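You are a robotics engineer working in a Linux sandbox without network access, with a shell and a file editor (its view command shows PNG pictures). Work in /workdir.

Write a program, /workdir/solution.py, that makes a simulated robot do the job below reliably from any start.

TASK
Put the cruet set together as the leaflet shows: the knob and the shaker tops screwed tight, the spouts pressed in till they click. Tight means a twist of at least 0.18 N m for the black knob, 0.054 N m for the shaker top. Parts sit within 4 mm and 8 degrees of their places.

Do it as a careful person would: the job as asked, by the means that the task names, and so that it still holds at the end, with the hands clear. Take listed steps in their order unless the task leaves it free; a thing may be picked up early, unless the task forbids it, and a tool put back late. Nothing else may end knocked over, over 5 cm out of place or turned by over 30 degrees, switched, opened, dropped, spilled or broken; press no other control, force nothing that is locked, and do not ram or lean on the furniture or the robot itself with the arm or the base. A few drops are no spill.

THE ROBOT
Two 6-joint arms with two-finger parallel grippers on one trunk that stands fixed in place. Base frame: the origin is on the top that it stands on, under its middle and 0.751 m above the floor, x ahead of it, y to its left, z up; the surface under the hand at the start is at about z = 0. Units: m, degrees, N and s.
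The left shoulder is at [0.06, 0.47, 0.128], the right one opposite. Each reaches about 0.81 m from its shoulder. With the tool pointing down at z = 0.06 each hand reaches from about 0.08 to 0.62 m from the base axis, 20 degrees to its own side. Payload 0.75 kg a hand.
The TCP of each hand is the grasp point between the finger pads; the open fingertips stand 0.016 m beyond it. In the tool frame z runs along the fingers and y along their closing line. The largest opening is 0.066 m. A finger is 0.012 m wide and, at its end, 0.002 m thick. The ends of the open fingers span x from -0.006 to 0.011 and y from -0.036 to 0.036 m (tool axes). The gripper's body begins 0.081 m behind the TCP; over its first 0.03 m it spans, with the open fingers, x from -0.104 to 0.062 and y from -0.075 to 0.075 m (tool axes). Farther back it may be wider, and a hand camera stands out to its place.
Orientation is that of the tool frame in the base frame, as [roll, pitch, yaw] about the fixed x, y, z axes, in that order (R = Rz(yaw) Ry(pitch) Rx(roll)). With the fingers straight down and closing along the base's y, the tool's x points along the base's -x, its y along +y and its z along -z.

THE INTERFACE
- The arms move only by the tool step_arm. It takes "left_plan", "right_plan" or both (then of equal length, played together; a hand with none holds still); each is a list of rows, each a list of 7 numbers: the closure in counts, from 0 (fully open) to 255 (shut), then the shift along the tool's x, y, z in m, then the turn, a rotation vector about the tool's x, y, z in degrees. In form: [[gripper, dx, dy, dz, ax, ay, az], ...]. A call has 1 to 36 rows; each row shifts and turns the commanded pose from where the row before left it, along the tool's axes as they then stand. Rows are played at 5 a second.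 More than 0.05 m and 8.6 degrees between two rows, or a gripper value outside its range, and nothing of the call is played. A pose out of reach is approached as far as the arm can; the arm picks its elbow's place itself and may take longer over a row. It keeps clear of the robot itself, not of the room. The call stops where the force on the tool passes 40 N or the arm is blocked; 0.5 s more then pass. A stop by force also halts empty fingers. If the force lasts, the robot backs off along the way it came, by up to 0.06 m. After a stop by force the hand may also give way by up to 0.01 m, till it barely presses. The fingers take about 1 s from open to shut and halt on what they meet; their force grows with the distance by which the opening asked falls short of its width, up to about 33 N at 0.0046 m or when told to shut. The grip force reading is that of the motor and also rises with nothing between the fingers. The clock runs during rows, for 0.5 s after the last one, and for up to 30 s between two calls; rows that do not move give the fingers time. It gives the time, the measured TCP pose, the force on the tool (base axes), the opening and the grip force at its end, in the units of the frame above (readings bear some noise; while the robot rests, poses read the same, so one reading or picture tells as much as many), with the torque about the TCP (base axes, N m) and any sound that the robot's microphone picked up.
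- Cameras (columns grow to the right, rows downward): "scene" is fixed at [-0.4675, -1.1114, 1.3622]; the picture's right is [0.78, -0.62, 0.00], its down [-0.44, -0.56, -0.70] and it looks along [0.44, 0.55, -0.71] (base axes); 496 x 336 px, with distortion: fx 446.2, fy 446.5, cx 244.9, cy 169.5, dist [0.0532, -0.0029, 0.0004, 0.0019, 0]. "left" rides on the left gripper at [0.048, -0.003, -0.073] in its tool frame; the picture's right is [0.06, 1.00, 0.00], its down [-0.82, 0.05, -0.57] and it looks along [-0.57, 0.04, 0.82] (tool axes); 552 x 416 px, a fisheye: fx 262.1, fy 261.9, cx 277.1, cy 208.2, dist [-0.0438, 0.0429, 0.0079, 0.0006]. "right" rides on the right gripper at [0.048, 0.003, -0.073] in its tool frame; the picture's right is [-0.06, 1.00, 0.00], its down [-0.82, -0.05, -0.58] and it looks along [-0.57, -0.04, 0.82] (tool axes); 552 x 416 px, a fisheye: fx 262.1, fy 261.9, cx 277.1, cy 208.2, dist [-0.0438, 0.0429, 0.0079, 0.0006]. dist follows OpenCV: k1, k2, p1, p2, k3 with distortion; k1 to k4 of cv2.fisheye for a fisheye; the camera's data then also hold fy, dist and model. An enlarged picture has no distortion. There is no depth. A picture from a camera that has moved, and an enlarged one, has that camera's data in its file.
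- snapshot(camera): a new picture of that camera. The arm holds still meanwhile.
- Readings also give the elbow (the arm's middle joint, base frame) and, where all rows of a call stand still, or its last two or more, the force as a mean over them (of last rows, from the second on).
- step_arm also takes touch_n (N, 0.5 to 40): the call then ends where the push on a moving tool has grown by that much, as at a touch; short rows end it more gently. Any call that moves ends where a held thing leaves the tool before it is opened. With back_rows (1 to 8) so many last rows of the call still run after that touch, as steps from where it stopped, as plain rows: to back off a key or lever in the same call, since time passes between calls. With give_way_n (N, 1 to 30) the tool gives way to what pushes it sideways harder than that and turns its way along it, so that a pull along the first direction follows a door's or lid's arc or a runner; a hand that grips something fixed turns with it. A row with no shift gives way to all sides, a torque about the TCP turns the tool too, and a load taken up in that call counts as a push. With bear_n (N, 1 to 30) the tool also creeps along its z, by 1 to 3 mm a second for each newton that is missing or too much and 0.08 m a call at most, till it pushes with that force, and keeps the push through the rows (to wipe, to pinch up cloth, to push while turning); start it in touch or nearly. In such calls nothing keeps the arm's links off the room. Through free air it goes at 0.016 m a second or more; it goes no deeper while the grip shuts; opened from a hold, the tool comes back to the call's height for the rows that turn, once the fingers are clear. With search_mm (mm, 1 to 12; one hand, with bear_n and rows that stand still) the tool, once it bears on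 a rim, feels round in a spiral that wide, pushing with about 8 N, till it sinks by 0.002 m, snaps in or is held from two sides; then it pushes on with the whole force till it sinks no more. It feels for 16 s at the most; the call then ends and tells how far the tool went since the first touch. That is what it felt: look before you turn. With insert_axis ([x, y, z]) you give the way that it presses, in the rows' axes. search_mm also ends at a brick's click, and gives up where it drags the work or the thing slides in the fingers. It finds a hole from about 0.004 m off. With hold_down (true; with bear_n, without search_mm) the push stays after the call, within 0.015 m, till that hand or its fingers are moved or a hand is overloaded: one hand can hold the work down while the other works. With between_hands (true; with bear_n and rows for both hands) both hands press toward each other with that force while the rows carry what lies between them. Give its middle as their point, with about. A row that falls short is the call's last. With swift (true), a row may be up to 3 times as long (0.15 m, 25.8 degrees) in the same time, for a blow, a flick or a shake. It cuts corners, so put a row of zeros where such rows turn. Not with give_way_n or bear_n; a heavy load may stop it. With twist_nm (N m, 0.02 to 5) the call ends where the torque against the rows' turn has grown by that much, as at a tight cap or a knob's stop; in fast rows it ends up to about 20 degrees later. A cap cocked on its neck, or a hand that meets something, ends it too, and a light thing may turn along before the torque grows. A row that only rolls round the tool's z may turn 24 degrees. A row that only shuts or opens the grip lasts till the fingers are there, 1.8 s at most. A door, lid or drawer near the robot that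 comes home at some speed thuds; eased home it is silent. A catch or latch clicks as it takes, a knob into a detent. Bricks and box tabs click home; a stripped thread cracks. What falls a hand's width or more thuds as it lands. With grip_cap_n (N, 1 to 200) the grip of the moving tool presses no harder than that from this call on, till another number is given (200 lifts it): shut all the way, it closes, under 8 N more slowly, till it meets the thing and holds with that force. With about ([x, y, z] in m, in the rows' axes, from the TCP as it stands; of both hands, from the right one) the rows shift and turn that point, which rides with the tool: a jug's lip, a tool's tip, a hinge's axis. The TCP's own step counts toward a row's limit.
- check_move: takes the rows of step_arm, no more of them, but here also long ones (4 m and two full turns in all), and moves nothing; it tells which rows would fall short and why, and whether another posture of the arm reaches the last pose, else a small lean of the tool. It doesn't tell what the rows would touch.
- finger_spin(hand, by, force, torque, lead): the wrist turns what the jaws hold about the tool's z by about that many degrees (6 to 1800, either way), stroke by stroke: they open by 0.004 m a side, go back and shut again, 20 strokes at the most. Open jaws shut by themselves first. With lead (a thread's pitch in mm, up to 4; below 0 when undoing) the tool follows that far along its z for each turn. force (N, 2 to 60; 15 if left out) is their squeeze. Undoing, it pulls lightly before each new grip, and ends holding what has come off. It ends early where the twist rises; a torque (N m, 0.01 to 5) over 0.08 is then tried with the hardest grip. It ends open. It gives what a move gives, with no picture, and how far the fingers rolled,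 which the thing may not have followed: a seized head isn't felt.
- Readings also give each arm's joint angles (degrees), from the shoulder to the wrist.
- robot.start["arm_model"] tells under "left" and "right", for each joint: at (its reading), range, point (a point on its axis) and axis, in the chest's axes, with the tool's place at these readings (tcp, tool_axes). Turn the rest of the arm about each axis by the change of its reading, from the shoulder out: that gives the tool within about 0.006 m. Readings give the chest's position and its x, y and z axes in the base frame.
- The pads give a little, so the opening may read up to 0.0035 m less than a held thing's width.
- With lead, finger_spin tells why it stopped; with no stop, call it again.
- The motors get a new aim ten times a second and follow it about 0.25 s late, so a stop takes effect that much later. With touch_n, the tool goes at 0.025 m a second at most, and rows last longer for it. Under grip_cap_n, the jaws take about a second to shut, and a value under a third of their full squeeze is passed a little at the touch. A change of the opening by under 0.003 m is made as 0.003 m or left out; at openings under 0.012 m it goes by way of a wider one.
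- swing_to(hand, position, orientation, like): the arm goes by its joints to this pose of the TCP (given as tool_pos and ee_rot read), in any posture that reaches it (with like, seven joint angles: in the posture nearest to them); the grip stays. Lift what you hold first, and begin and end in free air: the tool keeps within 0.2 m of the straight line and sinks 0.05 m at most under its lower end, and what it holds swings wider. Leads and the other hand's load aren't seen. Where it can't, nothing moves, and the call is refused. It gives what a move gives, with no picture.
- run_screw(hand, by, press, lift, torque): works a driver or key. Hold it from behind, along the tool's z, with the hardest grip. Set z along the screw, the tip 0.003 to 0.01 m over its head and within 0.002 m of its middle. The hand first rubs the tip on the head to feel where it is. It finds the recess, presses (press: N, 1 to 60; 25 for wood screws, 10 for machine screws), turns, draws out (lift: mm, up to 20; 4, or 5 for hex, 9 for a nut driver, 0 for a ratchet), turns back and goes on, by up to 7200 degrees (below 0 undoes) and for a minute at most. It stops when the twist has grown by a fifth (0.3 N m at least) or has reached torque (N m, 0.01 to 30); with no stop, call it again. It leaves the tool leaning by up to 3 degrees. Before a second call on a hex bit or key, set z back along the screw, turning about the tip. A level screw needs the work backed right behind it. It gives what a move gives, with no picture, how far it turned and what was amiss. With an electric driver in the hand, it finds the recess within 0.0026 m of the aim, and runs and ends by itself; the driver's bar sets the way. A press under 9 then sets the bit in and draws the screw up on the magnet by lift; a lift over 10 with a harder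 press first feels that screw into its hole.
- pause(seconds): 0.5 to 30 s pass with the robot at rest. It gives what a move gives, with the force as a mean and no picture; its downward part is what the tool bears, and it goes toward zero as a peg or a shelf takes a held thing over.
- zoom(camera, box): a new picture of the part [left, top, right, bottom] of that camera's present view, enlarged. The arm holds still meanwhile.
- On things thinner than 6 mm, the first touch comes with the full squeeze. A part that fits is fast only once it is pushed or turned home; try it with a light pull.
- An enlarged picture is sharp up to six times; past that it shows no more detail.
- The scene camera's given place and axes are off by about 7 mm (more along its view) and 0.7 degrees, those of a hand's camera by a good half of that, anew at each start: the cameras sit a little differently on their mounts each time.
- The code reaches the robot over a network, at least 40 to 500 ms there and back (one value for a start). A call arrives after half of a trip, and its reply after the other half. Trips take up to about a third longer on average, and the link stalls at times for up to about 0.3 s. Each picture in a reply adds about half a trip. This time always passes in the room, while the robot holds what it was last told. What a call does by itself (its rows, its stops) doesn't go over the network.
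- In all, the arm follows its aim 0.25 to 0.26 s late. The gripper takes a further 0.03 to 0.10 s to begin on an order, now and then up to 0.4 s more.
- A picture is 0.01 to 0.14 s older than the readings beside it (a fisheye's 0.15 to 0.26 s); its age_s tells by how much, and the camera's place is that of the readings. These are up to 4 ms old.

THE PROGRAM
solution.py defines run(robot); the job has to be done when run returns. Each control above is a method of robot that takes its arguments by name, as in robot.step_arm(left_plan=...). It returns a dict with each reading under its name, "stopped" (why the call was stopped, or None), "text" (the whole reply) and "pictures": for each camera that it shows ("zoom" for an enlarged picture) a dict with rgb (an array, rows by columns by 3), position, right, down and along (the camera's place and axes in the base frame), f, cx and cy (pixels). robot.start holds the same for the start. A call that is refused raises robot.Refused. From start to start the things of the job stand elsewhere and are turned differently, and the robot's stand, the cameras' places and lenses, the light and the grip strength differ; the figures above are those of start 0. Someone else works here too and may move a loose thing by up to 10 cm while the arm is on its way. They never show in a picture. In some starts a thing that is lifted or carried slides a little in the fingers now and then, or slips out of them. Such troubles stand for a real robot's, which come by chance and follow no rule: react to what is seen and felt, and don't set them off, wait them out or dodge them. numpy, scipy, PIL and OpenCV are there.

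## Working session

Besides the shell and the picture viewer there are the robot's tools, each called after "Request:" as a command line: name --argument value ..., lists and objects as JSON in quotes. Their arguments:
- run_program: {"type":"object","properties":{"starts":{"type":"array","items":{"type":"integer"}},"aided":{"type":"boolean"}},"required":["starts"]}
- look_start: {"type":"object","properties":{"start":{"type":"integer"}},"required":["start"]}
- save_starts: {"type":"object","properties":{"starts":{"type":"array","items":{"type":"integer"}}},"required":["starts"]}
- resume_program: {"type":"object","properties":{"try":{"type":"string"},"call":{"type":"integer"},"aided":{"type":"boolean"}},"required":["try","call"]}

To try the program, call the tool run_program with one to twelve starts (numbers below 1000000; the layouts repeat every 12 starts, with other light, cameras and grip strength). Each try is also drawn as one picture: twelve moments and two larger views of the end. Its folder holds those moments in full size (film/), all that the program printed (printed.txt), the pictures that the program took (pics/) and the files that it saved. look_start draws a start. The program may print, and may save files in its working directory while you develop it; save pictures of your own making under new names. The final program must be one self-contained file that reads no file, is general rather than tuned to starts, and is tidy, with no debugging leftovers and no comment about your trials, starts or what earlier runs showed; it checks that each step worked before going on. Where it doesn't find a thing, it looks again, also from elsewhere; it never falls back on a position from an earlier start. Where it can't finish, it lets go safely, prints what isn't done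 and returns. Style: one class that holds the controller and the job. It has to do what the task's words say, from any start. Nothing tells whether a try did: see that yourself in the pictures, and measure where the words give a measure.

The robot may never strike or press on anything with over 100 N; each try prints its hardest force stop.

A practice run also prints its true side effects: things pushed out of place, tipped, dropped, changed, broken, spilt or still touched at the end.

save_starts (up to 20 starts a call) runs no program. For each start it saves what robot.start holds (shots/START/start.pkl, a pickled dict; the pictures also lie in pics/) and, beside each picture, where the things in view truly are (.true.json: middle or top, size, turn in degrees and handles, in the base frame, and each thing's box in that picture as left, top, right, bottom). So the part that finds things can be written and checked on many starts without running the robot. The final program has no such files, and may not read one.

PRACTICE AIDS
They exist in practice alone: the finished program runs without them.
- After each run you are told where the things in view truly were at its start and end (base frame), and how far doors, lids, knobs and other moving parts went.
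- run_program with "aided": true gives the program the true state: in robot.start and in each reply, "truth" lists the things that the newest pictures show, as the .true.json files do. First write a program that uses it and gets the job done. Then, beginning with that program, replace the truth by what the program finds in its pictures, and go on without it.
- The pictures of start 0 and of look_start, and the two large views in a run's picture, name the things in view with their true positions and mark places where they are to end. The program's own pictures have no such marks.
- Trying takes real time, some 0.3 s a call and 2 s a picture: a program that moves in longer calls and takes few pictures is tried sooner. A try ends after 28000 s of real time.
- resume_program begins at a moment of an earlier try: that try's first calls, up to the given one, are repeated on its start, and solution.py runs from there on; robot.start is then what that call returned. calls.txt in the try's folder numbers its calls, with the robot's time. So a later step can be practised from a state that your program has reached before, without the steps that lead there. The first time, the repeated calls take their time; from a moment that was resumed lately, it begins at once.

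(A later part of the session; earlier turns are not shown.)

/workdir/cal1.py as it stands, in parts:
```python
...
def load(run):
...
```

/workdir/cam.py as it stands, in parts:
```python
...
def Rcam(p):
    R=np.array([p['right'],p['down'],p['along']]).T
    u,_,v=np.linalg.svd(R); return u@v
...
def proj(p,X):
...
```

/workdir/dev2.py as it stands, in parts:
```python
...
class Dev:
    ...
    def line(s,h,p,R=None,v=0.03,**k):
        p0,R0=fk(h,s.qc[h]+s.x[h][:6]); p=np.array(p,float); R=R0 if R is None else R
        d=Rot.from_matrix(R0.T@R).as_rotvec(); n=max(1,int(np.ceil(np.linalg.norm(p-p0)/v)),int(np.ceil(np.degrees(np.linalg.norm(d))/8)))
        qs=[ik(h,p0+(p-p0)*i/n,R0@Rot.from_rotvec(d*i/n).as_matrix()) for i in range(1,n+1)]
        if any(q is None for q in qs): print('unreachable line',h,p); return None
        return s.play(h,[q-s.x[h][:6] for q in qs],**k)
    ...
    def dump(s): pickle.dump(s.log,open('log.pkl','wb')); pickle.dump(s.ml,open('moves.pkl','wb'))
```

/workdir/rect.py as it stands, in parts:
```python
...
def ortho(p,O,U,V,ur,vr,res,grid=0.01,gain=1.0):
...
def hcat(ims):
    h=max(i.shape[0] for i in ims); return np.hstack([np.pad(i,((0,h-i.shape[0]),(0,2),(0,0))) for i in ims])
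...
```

View /workdir/v/m.png

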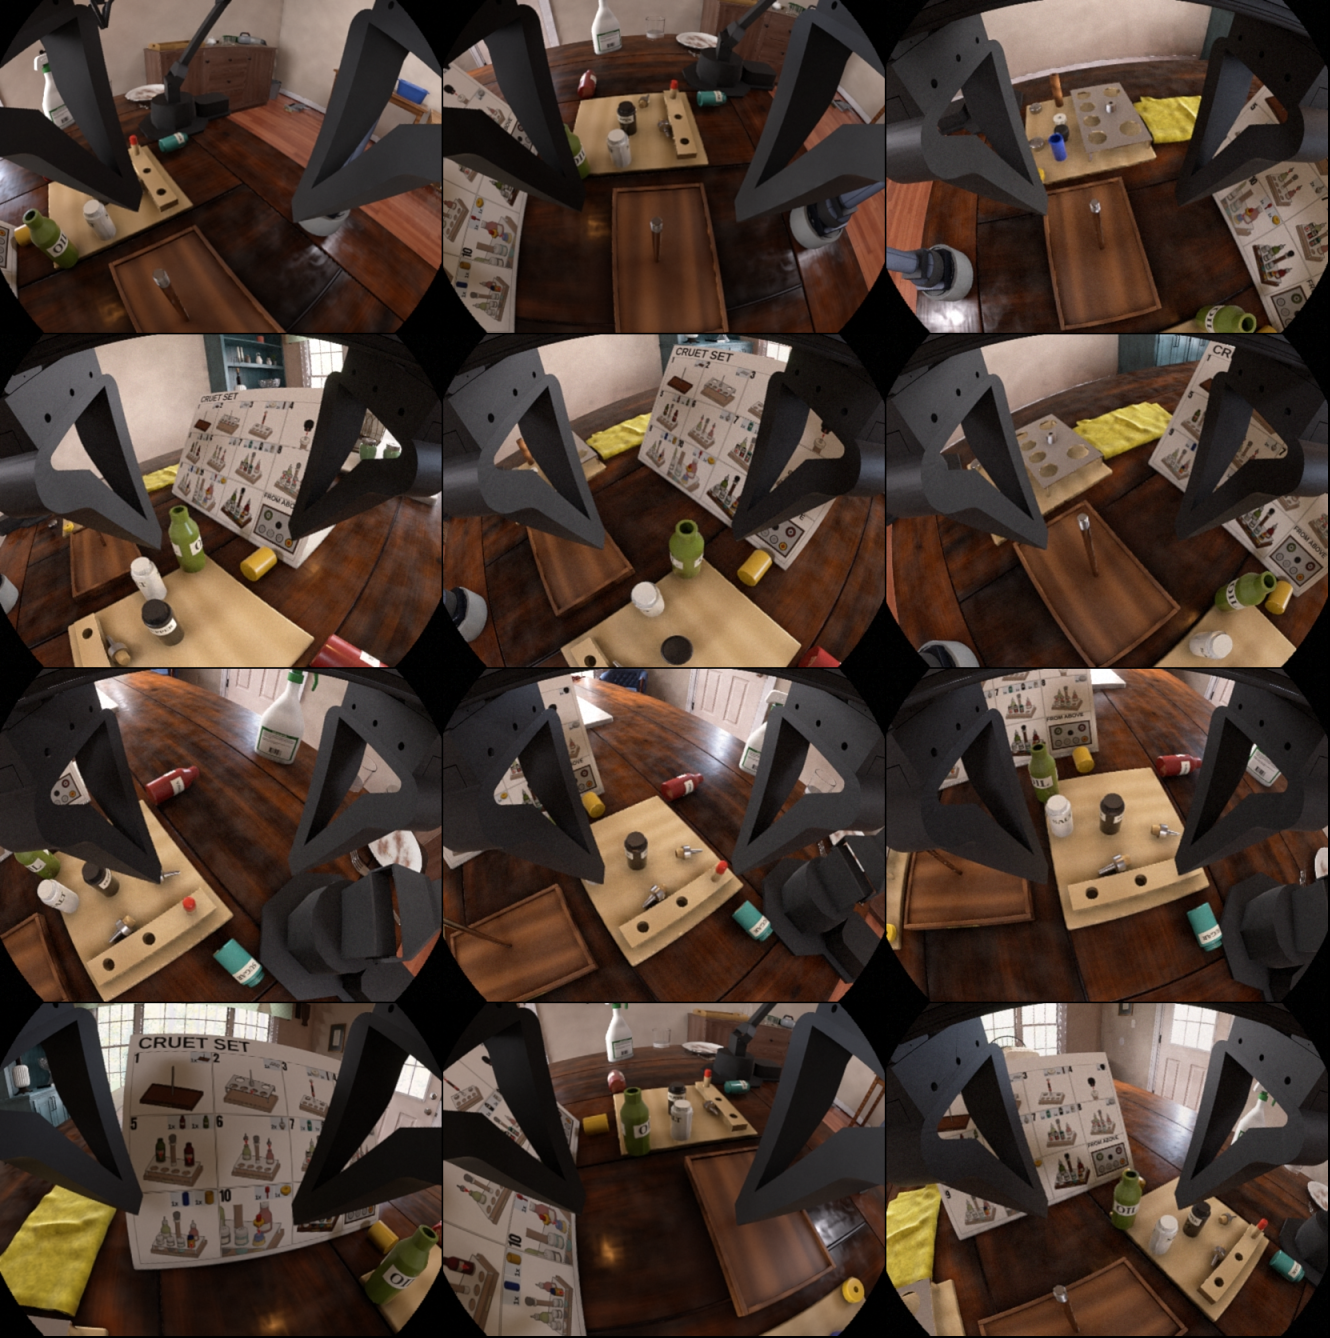

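```bash
cd /workdir
python3 - <<'E'
import pickle,numpy as np,cv2
from cam import *
V=pickle.load(open('v/views007.pkl','rb'))
# finger mask from data
for h,S in(('l',V[:24]),('r',V[24:])):
    g=np.array([cv2.cvtColor(p['rgb'],cv2.COLOR_RGB2GRAY) for p in S]); m=np.percentile(g,85,0)<75
    m=cv2.dilate(m.astype(np.uint8),np.ones((9,9)))
    for p in S: p['mask']=m
    cv2.imwrite(f'v/mask_{h}.png',np.percentile(g,85,0))
res=.001
xs=np.arange(.8,-.15,-res); ys=np.arange(.75,-.75,-res)
X=np.stack(np.broadcast_arrays(xs[:,None],ys[None],.005),-1).astype(np.float32)
st=[]
for p in V:
    d=(X-p['C'].astype(np.float32))@p['R'].astype(np.float32); uv=proj(p,d).astype(np.float32)
    im=cv2.remap(p['rgb'],uv[...,0],uv[...,1],cv2.INTER_LINEAR)
    bad=cv2.remap(p['mask'],uv[...,0],uv[...,1],cv2.INTER_NEAREST,borderValue=1)>0
    im[bad|(d[...,2]<.35*np.linalg.norm(d,axis=-1))]=0; st.append(im)
st=np.array(st); n=(st.max(-1)>0).sum(0); st.sort(0)
k=(len(V)-n+n//2).clip(0,len(V)-1); im=np.take_along_axis(st,k[None,...,None],0)[0][...,::-1]
im=(255*(im/255.)**.7).astype(np.uint8).copy()
for x in np.arange(-.1,.81,.1): r=int((.8-x)/res); cv2.line(im,(0,r),(1500,r),(255,255,0),1); cv2.putText(im,'%.1f'%x,(0,r-2),0,.4,(0,255,255))
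for y in np.arange(-.7,.71,.1): c=int((.75-y)/res); cv2.line(im,(c,0),(c,950),(255,255,0),1); cv2.putText(im,'%.1f'%y,(c+2,945),0,.4,(0,255,255))
cv2.imwrite('v/m.png',im)
E
```

```text
[ WARN:0@0.131] global loadsave.cpp:1063 imwrite_ Unsupported depth image for selected encoder is fallbacked to CV_8U.
```

View /workdir/v/m.png

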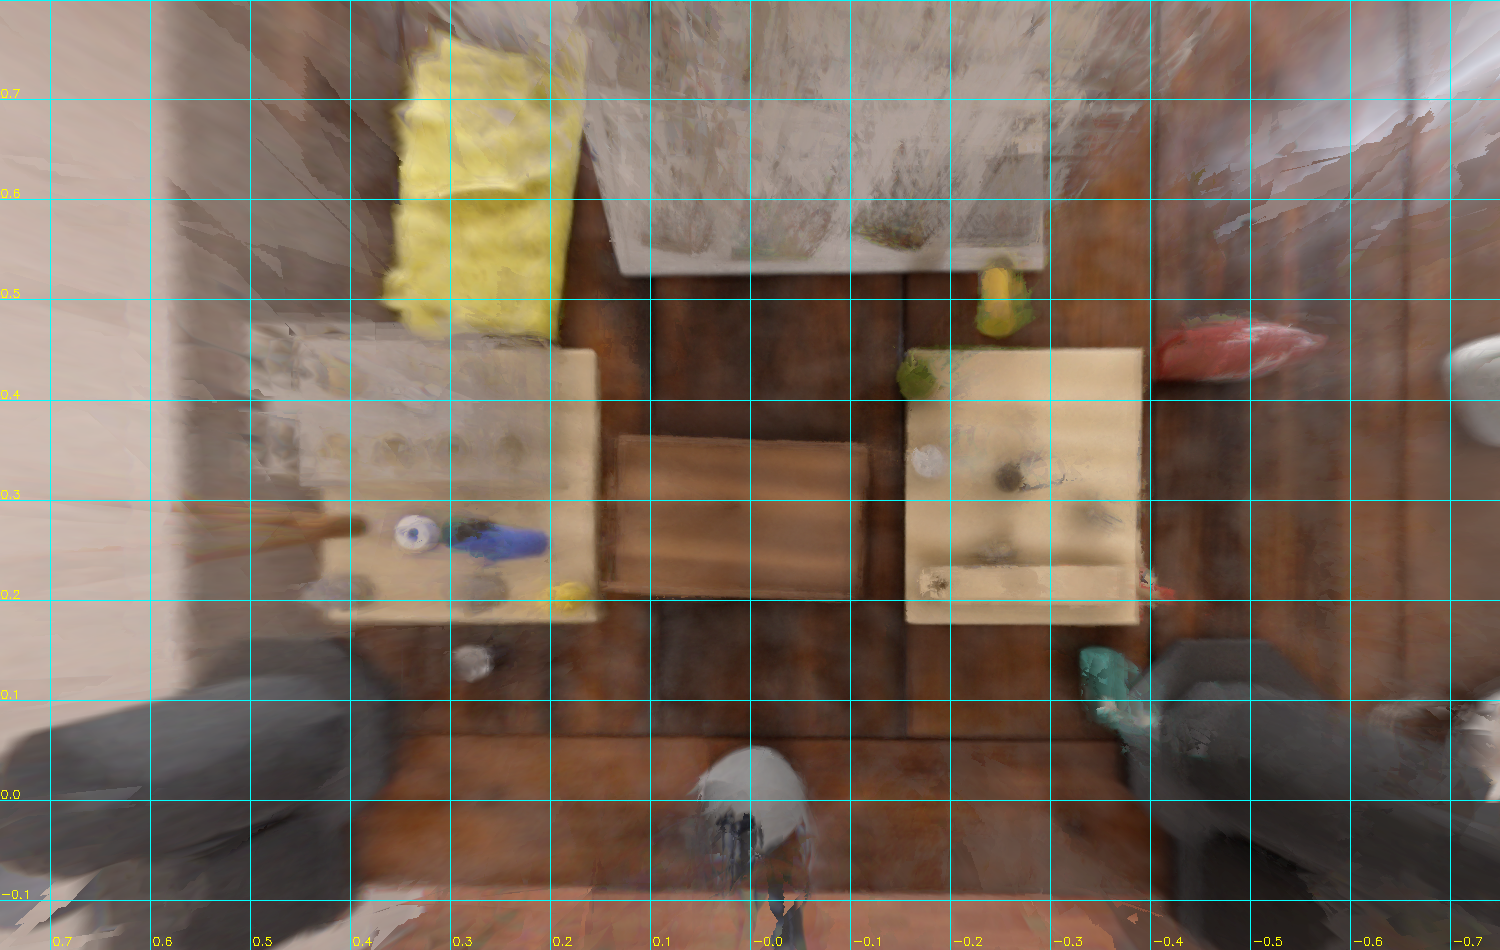

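View /workdir/v/all_scene.png

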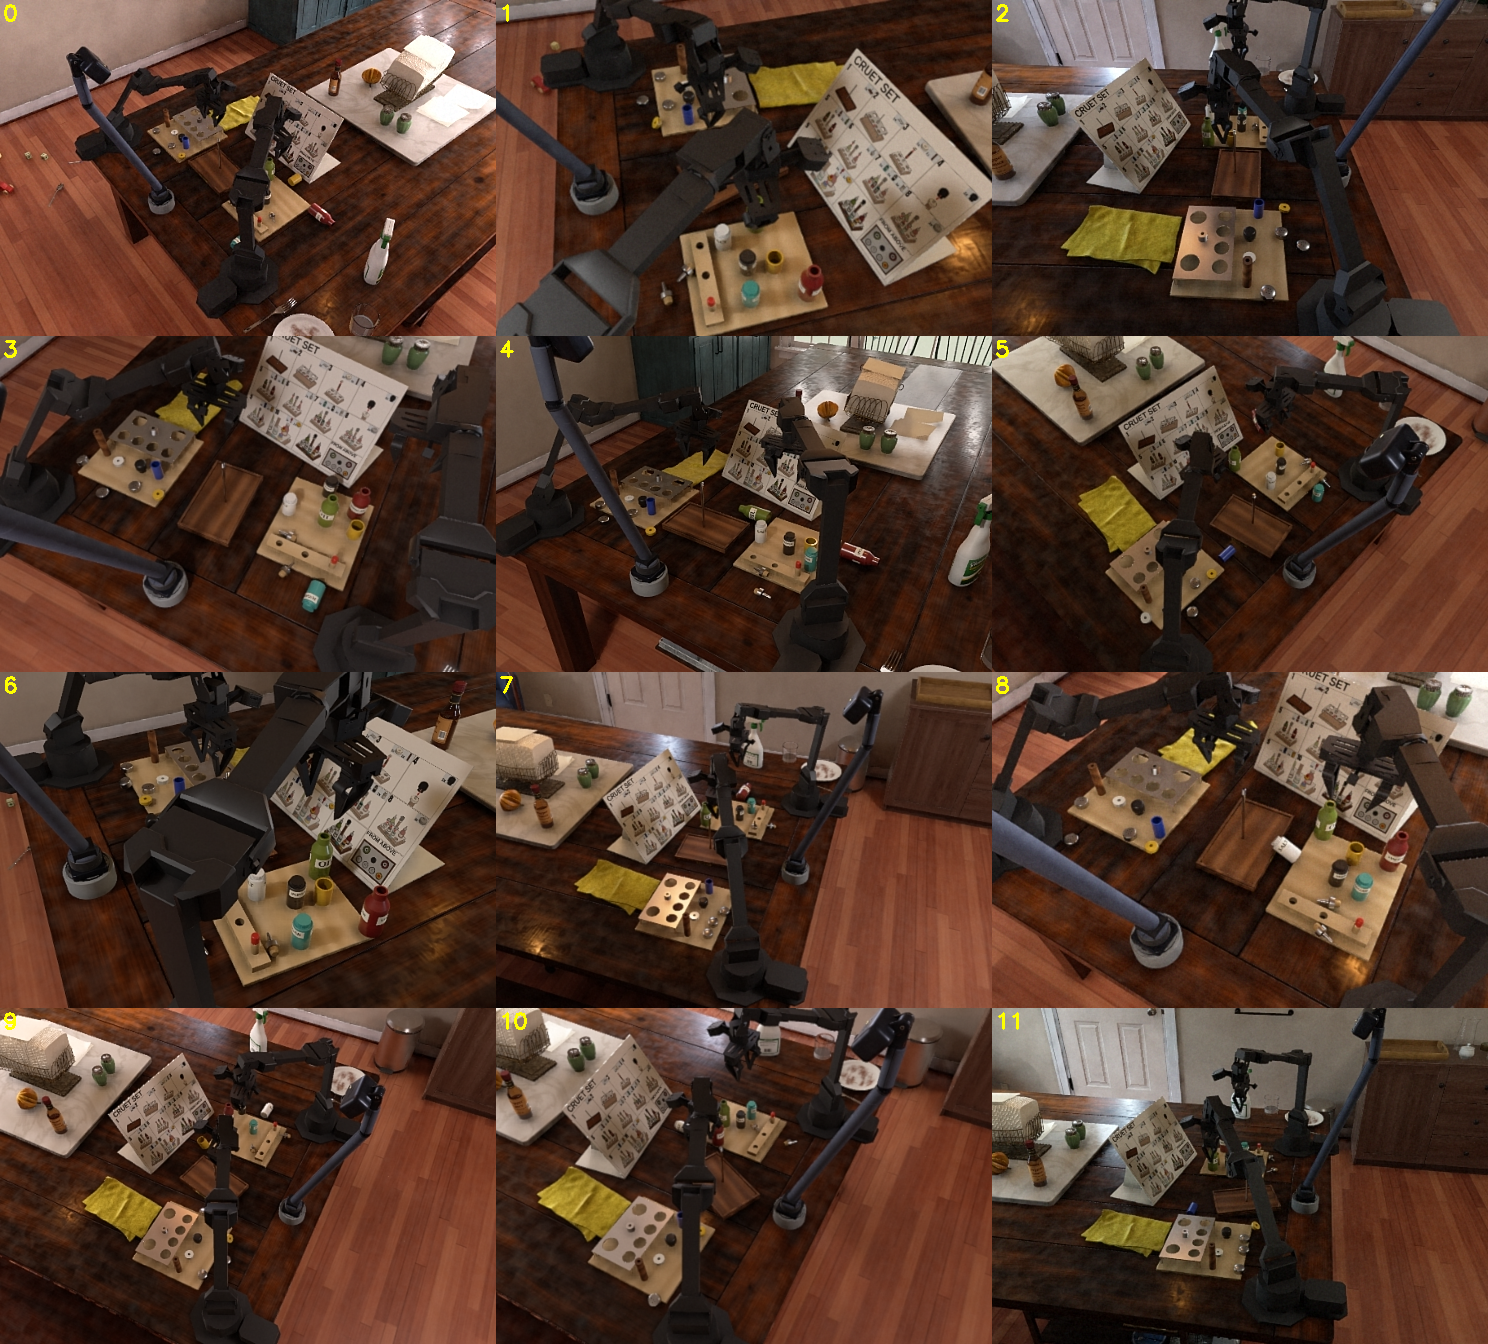

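```bash
mkdir -p /workdir/src; cd /workdir/src; cat > a_head.py <<'E'
"""Assemble the cruet set with two soft arms and their hand cameras."""
import itertools
from types import SimpleNamespace as Record

import cv2
import numpy as np
from scipy import ndimage
from scipy.sparse import coo_matrix
from scipy.sparse.csgraph import connected_components
from scipy.spatial.transform import Rotation

MM = 1e-3
DEG = np.pi / 180
EX, EY, UP = np.eye(3)
HANDS = ("left", "right")
OTHER = {"left": "right", "right": "left"}

# Arm geometry. Joint angles are kept in the right arm's sign convention.
SIDE = {"left": 1.0, "right": -1.0}
JOINT_SIGNS = {"left": np.array([-1.0, 1, 1, -1, 1, -1]), "right": np.ones(6)}
SHOULDER = {"left": np.array([0.06, 0.47, 0.1279]), "right": np.array([0.06, -0.47, 0.1279])}
UPPER_ARM = np.array([0.05955, 0.0, 0.3])
FOREARM = 0.3
HAND_LENGTH = 0.1997
JOINT_LOW = np.array([-150, -95, 27, -140, 14, -166]) * DEG
JOINT_HIGH = np.array([150, 66, 168, 140, 120, 166]) * DEG
FULL_OPENING = 0.066
FINGERTIP = 0.016
PAD_CENTRE = 0.003

# Servo model: stiffness (N m/rad), dry friction (as an angle) and its growth with load.
STIFFNESS = np.array([43.0, 265.0, 238.0, 50.0, 150.0, 10.4])
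FRICTION = np.array([0.22, 0.28, 0.42, 0.25, 0.22, 0.18]) * DEG
LOAD_FRICTION = np.array([0.0, 0.32, 0.08, 0.0, 0.0, 0.0])
LINK_MASSES = (0.79, 0.32, 0.52)


def unit(v):
    v = np.asarray(v, float)
    return v / np.maximum(np.linalg.norm(v, axis=-1, keepdims=True), 1e-12)


def norm(v):
    return np.sqrt(np.einsum("...i,...i->...", v, v))


def dot(a, b):
    return np.einsum("...i,...i->...", a, b)


def angle_between(a, b):
    return np.arccos(np.clip(dot(unit(a), unit(b)), -1, 1))


def turn(vector):
    """Rotation matrices of rotation vectors."""
    vector = np.asarray(vector, float)
    return Rotation.from_rotvec(vector.reshape(-1, 3)).as_matrix().reshape(vector.shape + (3,))


def turn_vector(matrix):
    return Rotation.from_matrix(matrix.reshape(-1, 3, 3)).as_rotvec().reshape(matrix.shape[:-1])


def turn_about(axis, angle):
    """Rotation matrices about coordinate axis 0, 1 or 2."""
    cos, sin = np.cos(angle), np.sin(angle)
    matrix = np.zeros(np.shape(angle) + (3, 3))
    i, j = (axis + 1) % 3, (axis + 2) % 3
    matrix[..., axis, axis] = 1
    matrix[..., i, i] = matrix[..., j, j] = cos
    matrix[..., j, i], matrix[..., i, j] = sin, -sin
    return matrix


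def turn_onto(a, b):
    """The shortest rotation that takes direction a to direction b."""
    axis = np.cross(a, b)
    if norm(axis) < 1e-9:
        axis = frame_along(a)[:, 0]
    return turn(unit(axis) * angle_between(a, b))


def frame_along(axis):
    """A frame whose z is the given axis and whose x is level."""
    axis = unit(axis)
    x = unit(np.cross(UP, axis) + 1e-6 * EX)
    y = unit(np.cross(axis, x))
    return np.stack([np.cross(y, axis), y, axis], -1)


def apply(matrix, vector):
    return np.einsum("...ij,...j->...i", matrix, vector)


def skew(v):
    return np.cross(np.eye(3), v[..., None, :])


def heading(angle):
    return np.stack([np.cos(angle), np.sin(angle), np.zeros_like(angle)], -1)


def tool_frame(yaw, lean):
    """A tool that leans from straight down toward a heading, with its camera underneath."""
    return turn_about(2, yaw) @ turn_about(1, -lean) @ np.diag([-1.0, 1.0, -1.0])


def arm_frames(hand, q):
    """TCP position and frame, joint axes and a point on each axis."""
    q = np.asarray(q, float)
    waist = turn_about(2, q[..., 0])
    upper = waist @ turn_about(1, q[..., 1])
    fore = upper @ turn_about(1, q[..., 2])
    rolled = fore @ turn_about(2, q[..., 3])
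    pitched = rolled @ turn_about(1, q[..., 4])
    tool = pitched @ turn_about(2, q[..., 5])
    elbow = SHOULDER[hand] + upper @ UPPER_ARM
    wrist = elbow + FOREARM * fore[..., 2]
    shoulder = np.broadcast_to(SHOULDER[hand], elbow.shape)
    axes = [waist[..., 2], waist[..., 1], waist[..., 1], fore[..., 2], rolled[..., 1], tool[..., 2]]
    points = [shoulder, shoulder, elbow, wrist, wrist, wrist]
    return wrist + HAND_LENGTH * tool[..., 2], tool, np.stack(axes, -2), np.stack(points, -2)


def forward(hand, q):
    return arm_frames(hand, q)[:2]


def jacobian(hand, q, point):
    _, _, axes, points = arm_frames(hand, q)
    return np.vstack([np.cross(axes, point - points).T, axes.T])


def inverse(hand, position, frame):
    """Joint angles for TCP poses, and how far they stay inside the joint limits."""
    wrist = position - HAND_LENGTH * frame[..., 2] - SHOULDER[hand]
    upper, bend = norm(UPPER_ARM), np.arctan2(UPPER_ARM[0], UPPER_ARM[2])
    cos = np.clip((dot(wrist, wrist) - upper ** 2 - FOREARM ** 2) / (2 * upper * FOREARM), -1, 1)
    elbow = np.arccos(cos)
    waist = np.arctan2(wrist[..., 1], wrist[..., 0])
    shoulder = (np.arctan2(norm(wrist[..., :2]), wrist[..., 2]) - bend
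                - np.arctan2(FOREARM * np.sin(elbow), upper + FOREARM * cos))
    fore = turn_about(2, waist) @ turn_about(1, shoulder + elbow + bend)
    rest = np.swapaxes(fore, -1, -2) @ frame
    q = np.stack([waist, shoulder, elbow + bend, np.arctan2(rest[..., 1, 2], rest[..., 0, 2]),
                  np.arccos(np.clip(rest[..., 2, 2], -1, 1)),
                  np.arctan2(rest[..., 2, 1], -rest[..., 2, 0])], -1)
    return q, np.minimum(q - JOINT_LOW, JOINT_HIGH - q).min(-1)


def project(view, points):
    """Pixels at which base-frame points appear."""
    local = (points - view.centre) @ view.frame
    if view.dist is None:
        scale = 1 / np.maximum(local[..., 2], 1e-6)
    else:
        radius = norm(local[..., :2]) + 1e-12
        angle = np.arctan2(radius, local[..., 2])
        scale = angle * np.polyval(view.dist, angle ** 2) / radius
    return local[..., :2] * scale[..., None] * view.focal + view.middle


def bearings(view, pixels):
    """Unit rays through pixels, in the camera's frame."""
    flat = (np.asarray(pixels, float) - view.middle) / view.focal
    if view.dist is None:
        return unit(np.concatenate([flat, np.ones_like(flat[..., :1])], -1))
    radius = norm(flat) + 1e-12
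    angles = np.linspace(0, 1.6, 400)
    angle = np.interp(radius, angles * np.polyval(view.dist, angles ** 2), angles)
    return np.concatenate([flat * (np.sin(angle) / radius)[..., None], np.cos(angle)[..., None]], -1)
E
cat > c_calib.py <<'E'
    # ------------------------------------------------------------------ self-calibration

    def camera_pose(self, hand, reading):
        """Where a hand's camera truly is at a joint reading."""
        arm = self.arms[hand]
        position, frame = forward(hand, reading + arm.errors[:6])
        return (position + frame @ (arm.mount[0] + arm.errors[6:9]),
                frame @ arm.mount[1] @ turn(arm.errors[9:]))

    def pose_sensitivity(self, views):
        """Refresh the views' poses; return their derivative by both arms' error terms."""
        slope = np.zeros((len(views), 6, 24))
        for block, view in zip(slope, views):
            view.centre, view.frame = self.camera_pose(view.hand, view.reading)
            q = view.reading + self.arms[view.hand].errors[:6]
            own = block[:, :12] if view.hand == "left" else block[:, 12:]
            own[:, :6] = jacobian(view.hand, q, view.centre)
            own[:3, 6:9] = forward(view.hand, q)[1]
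            own[3:, 9:] = view.frame
        return slope

    def correct_errors(self, step):
        for hand, part in zip(HANDS, step.reshape(2, 12)):
            self.arms[hand].errors = self.arms[hand].errors + part

    @staticmethod
    def features(view):
        grey = cv2.cvtColor(view.rgb, cv2.COLOR_RGB2GRAY)
        grey = (np.sqrt(grey / 255.0) * 255).astype(np.uint8)
        sift = cv2.SIFT_create(1300, contrastThreshold=0.012, enable_precise_upscale=True)
        points, descriptors = sift.detectAndCompute(grey, None)
        pixels = np.array([point.pt for point in points])
        rays = bearings(view, pixels)
        keep = rays[:, 2] > 0.35
        descriptors = np.sqrt(descriptors / (descriptors.sum(1, keepdims=True) + 1e-9))
        return pixels[keep], rays[keep], descriptors[keep]

    def match_views(self, views):
        """Feature rays, the view of each, and the index pairs that look alike."""
        found = [self.features(view) for view in views]
        first = np.cumsum([0] + [len(entry[0]) for entry in found])
        pairs = []
        for i, j in itertools.combinations(range(len(views)), 2):
            if norm(views[i].centre - views[j].centre) < 0.025:
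                continue
            likeness = found[i][2] @ found[j][2].T
            a, b = np.arange(len(likeness)), likeness.argmax(1)
            best = likeness[a, b]
            keep = likeness.max(0)[b] == best
            likeness[a, b] = 0
            keep &= 1 - best < 0.68 * (1 - likeness.max(1))
            keep &= norm(found[i][0] - found[j][0][b]) > 8
            if keep.sum() >= 12:
                pairs.append(np.stack([first[i] + a[keep], first[j] + b[keep]], 1))
        owner = np.repeat(np.arange(len(views)), np.diff(first))
        return np.vstack([entry[1] for entry in found]), owner, np.vstack(pairs)

    def fit_epipolar(self, views, rays, owner, pairs, prior):
        """Estimate the error terms from ray pairs; return which pairs agree."""
        i, j = owner[pairs.T]
        for scale in (0.1, 0.06, 0.04, 0.025, 0.015, 0.008, 0.005, 0.003, 0.003, 0.002):
            slope = self.pose_sensitivity(views)
            world = apply(np.array([view.frame for view in views])[owner], rays)
            centres = np.array([view.centre for view in views])
            a, b, base = world[pairs[:, 0]], world[pairs[:, 1]], centres[j] - centres[i]
            across_a, across_b, normal = np.cross(base, a), np.cross(base, b), np.cross(a, b)
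            size = np.sqrt(dot(across_a, across_a) + dot(across_b, across_b))
            error = dot(across_a, b) / size
            rows = (np.einsum("nk,nkp->np", np.hstack([-normal, np.cross(across_b, a)]), slope[i])
                    + np.einsum("nk,nkp->np", np.hstack([normal, np.cross(b, across_a)]), slope[j]))
            rows /= size[:, None]
            weight = 1 / (1 + (error / scale) ** 2) ** 2 / (3 * scale) ** 2
            known = np.concatenate([self.arms[hand].errors for hand in HANDS])
            self.correct_errors(-np.linalg.solve(rows.T @ (rows * weight[:, None]) + np.diag(prior),
                                                 rows.T @ (weight * error) + prior * known))
        return abs(error) < 0.004

    def calibrate(self, views):
        """Bundle adjustment of joint offsets and camera mounts; returns the landmarks."""
        prior = np.tile(np.repeat([1.5 * DEG, 8 * MM, 0.35 * DEG], [6, 3, 3]), 2) ** -2
        rays, owner, pairs = self.match_views(views)
        pairs = pairs[self.fit_epipolar(views, rays, owner, pairs, prior)]
        links = coo_matrix((np.ones(len(pairs)), pairs.T), (len(rays), len(rays)))
        used = np.unique(pairs)
        track = np.unique(connected_components(links, directed=False)[1][used], return_inverse=True)[1]
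        rays, owner, count, size = rays[used], owner[used], track.max() + 1, 6 * len(views)

        def total(index, values, length):
            sums = np.zeros((length,) + values.shape[1:])
            np.add.at(sums, index, values)
            return sums

        wobble = np.zeros((len(views), 6))
        prior = np.r_[prior, np.tile(np.repeat([0.3 * MM, 0.05 * DEG], 3), len(views)) ** -2]
        points = None
        for round_, scale in enumerate((0.006, 0.004, 0.003, 0.002, 0.002, 0.002, 0.002, 0.002, 0)):
            slope = np.hstack([self.pose_sensitivity(views).reshape(size, 24), np.eye(size)])
            for view, shift in zip(views, wobble):
                view.centre, view.frame = view.centre + shift[:3], turn(shift[3:]) @ view.frame
            if not scale:
                break
            centres = np.array([view.centre for view in views])[owner]
            world = apply(np.array([view.frame for view in views])[owner], rays)
            across = np.swapaxes(frame_along(world)[..., :2], 1, 2)
            if points is None:
                square = np.swapaxes(across, 1, 2) @ across
                points = apply(np.linalg.inv(total(track, square, count) + 1e-9 * np.eye(3)),
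                               total(track, apply(square, centres), count))
            offset = points[track] - centres
            depth = np.maximum(dot(offset, world), 0.02)
            error = apply(across, offset) / depth[:, None]
            weight = (depth > 0.05) / (1 + dot(error, error) / scale ** 2) ** 2 / scale ** 2
            by_point = (across - error[..., None] * world[:, None]) / depth[:, None, None]
            by_view = np.concatenate([-by_point, by_point @ skew(offset)], 2)
            point_rows = np.swapaxes(by_point, 1, 2) * weight[:, None, None]
            view_rows = np.swapaxes(by_view, 1, 2) * weight[:, None, None]
            curvature = total(track, point_rows @ by_point, count) + np.eye(3)
            pull = total(track, apply(point_rows, error), count)
            if round_ >= 3:
                level = (norm(points[:, :2]) < 0.9) / (1 + (points[:, 2] / (2 * MM)) ** 2) ** 2 / MM ** 2
                curvature[:, 2, 2] += level
                pull[:, 2] += level * points[:, 2]
            spread = np.linalg.inv(curvature)
            mixed = total(track * len(views) + owner, view_rows @ by_point, count * len(views))
            mixed = mixed.reshape(count, size, 3)
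            gain = mixed @ spread
            reduced = -np.tensordot(gain, mixed, ((0, 2), (0, 2)))
            for k, block in enumerate(total(owner, view_rows @ by_view, len(views))):
                reduced[6 * k:6 * k + 6, 6 * k:6 * k + 6] += block
            force = total(owner, apply(view_rows, error), len(views)).ravel() - apply(gain, pull).sum(0)
            known = np.concatenate([self.arms[hand].errors for hand in HANDS] + [wobble.ravel()])
            information = slope.T @ reduced @ slope + np.diag(prior)
            step = -np.linalg.solve(information, slope.T @ force + prior * known)
            self.correct_errors(step[:24])
            wobble += step[24:].reshape(-1, 6)
            points = points - apply(spread, pull + (slope @ step) @ mixed)
        self.uncertainty = np.linalg.inv(information)[:24, :24]
        agreeing = total(track, norm(error) < 0.003, count)
        return points[(agreeing >= 3) & (np.trace(spread, axis1=1, axis2=2) < (5 * MM) ** 2)]
E
cd ..; cat > t_cal.py <<'E'
import pickle,sys,time,os
os.environ['OPENBLAS_NUM_THREADS']='1'
exec(open('src/a_head.py').read()+'\nclass J:\n'+open('src/c_calib.py').read())
import cal1
np.set_printoptions(precision=2,suppress=True,linewidth=170); cv2.setNumThreads(1)
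V,mount=cal1.load(sys.argv[1])
def mk(idx):
    j=J(); j.arms={h:Record(errors=np.zeros(12),mount=mount[h]) for h in HANDS}
    vs=[]
    for i in idx:
        v=V[i];p=v['p']; w=Record(hand=v['h'],reading=v['q'],rgb=p['rgb'],dist=np.r_[p['dist'][::-1],1],focal=np.array([p['f'],p['fy']]),middle=np.array([p['cx'],p['cy']]))
        w.centre,w.frame=j.camera_pose(w.hand,w.reading); vs.append(w)
    t=time.process_time(); pts=j.calibrate(vs); print('t %.1f'%(time.process_time()-t),len(pts))
    return j,pts
def show(j):
    for h in HANDS: y=j.arms[h].errors; print('   ',np.degrees(y[:6]),y[6:9]*1e3,np.degrees(y[9:]))
j0,pts=mk(range(len(V))); show(j0); np.save('v/pts.npy',pts)
print(np.histogram(pts[:,2]*1e3,np.arange(-6,16))[0])
pickle.dump((np.r_[j0.arms['left'].errors,j0.arms['right'].errors],mount,None),open(f'runs/{sys.argv[1]}/cal2.pkl','wb'))
rng=np.random.default_rng(0)
for k in range(5):
    j,_=mk(list(rng.choice(24,9,replace=False))+list(24+rng.choice(24,9,replace=False)))
    for n,h in enumerate(HANDS):
        for p in ((.28,0,.1),(.3,.28*SIDE[h],.02)):
            q,_=inverse(h,np.array(p),tool_frame(-SIDE[h]*.8,.3)); Jq=jacobian(h,q,np.array(p))[:3]; s=slice(12*n,12*n+6)
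            print('  ',(forward(h,q+j.arms[h].errors[:6])[0]-forward(h,q+j0.arms[h].errors[:6])[0])*1e3,'sd',np.sqrt(np.diag(Jq@j.uncertainty[s,s]@Jq.T))*1e3,end=';')
        print(' mount',(j.arms[h].errors-j0.arms[h].errors)[6:9]*1e3)
E
python3 t_cal.py 007_start0
```

```text
left [ 48.41  -2.72 -74.25] [-28.08 -26.42  83.62]
right [ 47.67   2.52 -72.42] [-26.9  -28.51  90.19]
t 8.3 1133
    [ 0.64 -0.25  0.14 -1.53  0.7  -1.94] [-10.55  -0.54  11.68] [ 0.19  0.   -0.13]
    [-0.42 -0.57  0.15  0.58  1.    0.52] [-0.77  4.   -4.25] [-0.21 -0.02  0.01]
[ 0  0  0  0  0 35 48  3  7  6  6  5  3  7  5  2  8  6  8 10  9]
t 1.8 415
   [-0.79  1.16  0.94] sd [0.48 0.54 0.63];   [-1.48  0.87  0.2 ] sd [0.56 0.49 0.34]; mount [0.41 0.37 1.64]
   [-0.41  0.26  0.54] sd [0.52 0.39 0.88];   [0.06 0.48 0.39] sd [0.47 0.42 0.54]; mount [0.16 0.19 1.24]
t 1.8 400
   [-0.25  0.18 -0.88] sd [0.59 0.53 0.65];   [-0.42  0.19 -0.56] sd [0.57 0.46 0.35]; mount [0.23 0.24 0.11]
   [-1.39 -0.5  -1.44] sd [0.66 0.46 0.67];   [-1.98 -0.97 -1.26] sd [0.56 0.49 0.41]; mount [-0.48  0.24  0.22]
t 2.0 428
   [0.14 0.33 0.17] sd [0.44 0.49 0.65];   [-0.14  0.3   0.04] sd [0.46 0.44 0.37]; mount [-0.12 -0.    0.02]
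   [ 0.09  0.09 -0.3 ] sd [0.58 0.48 1.03];   [ 0.03 -0.07 -0.19] sd [0.67 0.59 0.69]; mount [0.12 0.17 0.88]
t 2.0 544
   [0.15 0.45 0.  ] sd [0.37 0.45 0.6 ];   [-0.23  0.4  -0.06] sd [0.42 0.41 0.34]; mount [-0.38 -0.21 -0.14]
   [ 0.06 -0.27 -0.33] sd [0.43 0.33 0.49];   [-0.22 -0.31 -0.24] sd [0.38 0.33 0.31]; mount [-0.11 -0.46 -0.44]
t 1.8 426
   [-0.34 -0.11  0.05] sd [0.41 0.42 0.49];   [-0.12 -0.17  0.05] sd [0.49 0.39 0.28]; mount [-0.02  0.36  0.08]
   [-0.12 -0.31 -1.04] sd [0.48 0.34 0.57];   [-0.49 -0.39 -0.69] sd [0.43 0.36 0.35]; mount [ 0.07 -0.59 -1.09]
```

```bash
cd /workdir; python3 - <<'E'
import numpy as np,pickle,cv2
from rect import *
np.set_printoptions(precision=3,suppress=True)
p=np.load('v/pts.npy'); L=p[(p[:,0]>.5)&(p[:,0]<.8)&(abs(p[:,1]+.08)<.25)&(p[:,2]>.02)]
for _ in range(5):
    A=np.c_[np.ones(len(L)),L[:,1:]]; c=np.linalg.lstsq(A,L[:,0],rcond=None)[0]; e=A@c-L[:,0]; L=L[abs(e)<2.5*e.std()]
print(c,len(L),L.min(0),L.max(0),e.std())
V=pickle.load(open('v/views007.pkl','rb'))
up=np.array([c[2],0,1]); up/=np.linalg.norm(up)
ims=[ortho(V[i],[c[0],0,0],[0,-1,0],up,(-.2,.36),(-.02,.42),.0012,grid=.05) for i in(15,27)]
V2=[l[2] for l in pickle.load(open('runs/009_start0/log.pkl','rb'))[1:] if l[0] in('grip','v')]
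s=pickle.load(open('shots/7/start.pkl','rb'))['pictures']['scene']; s['C']=np.array(s['position']); s['R']=Rcam(s)
ims.append(ortho(s,[0,0,0],[1,0,0],[0,0,1],(-.35,.2),(-.02,.8),.002,grid=.05))
s=pickle.load(open('shots/11/start.pkl','rb'))['pictures']['scene']; s['C']=np.array(s['position']); s['R']=Rcam(s)
ims.append(ortho(s,[0,0,0],[1,0,0],[0,0,1],(-.35,.2),(-.02,.8),.002,grid=.05))
cv2.imwrite('v/m.png',hcat(ims))
E
```

```text
[ 0.524 -0.007  0.571] 671 [ 0.536 -0.272  0.022] [0.673 0.118 0.259] 0.0005934445755217396
```

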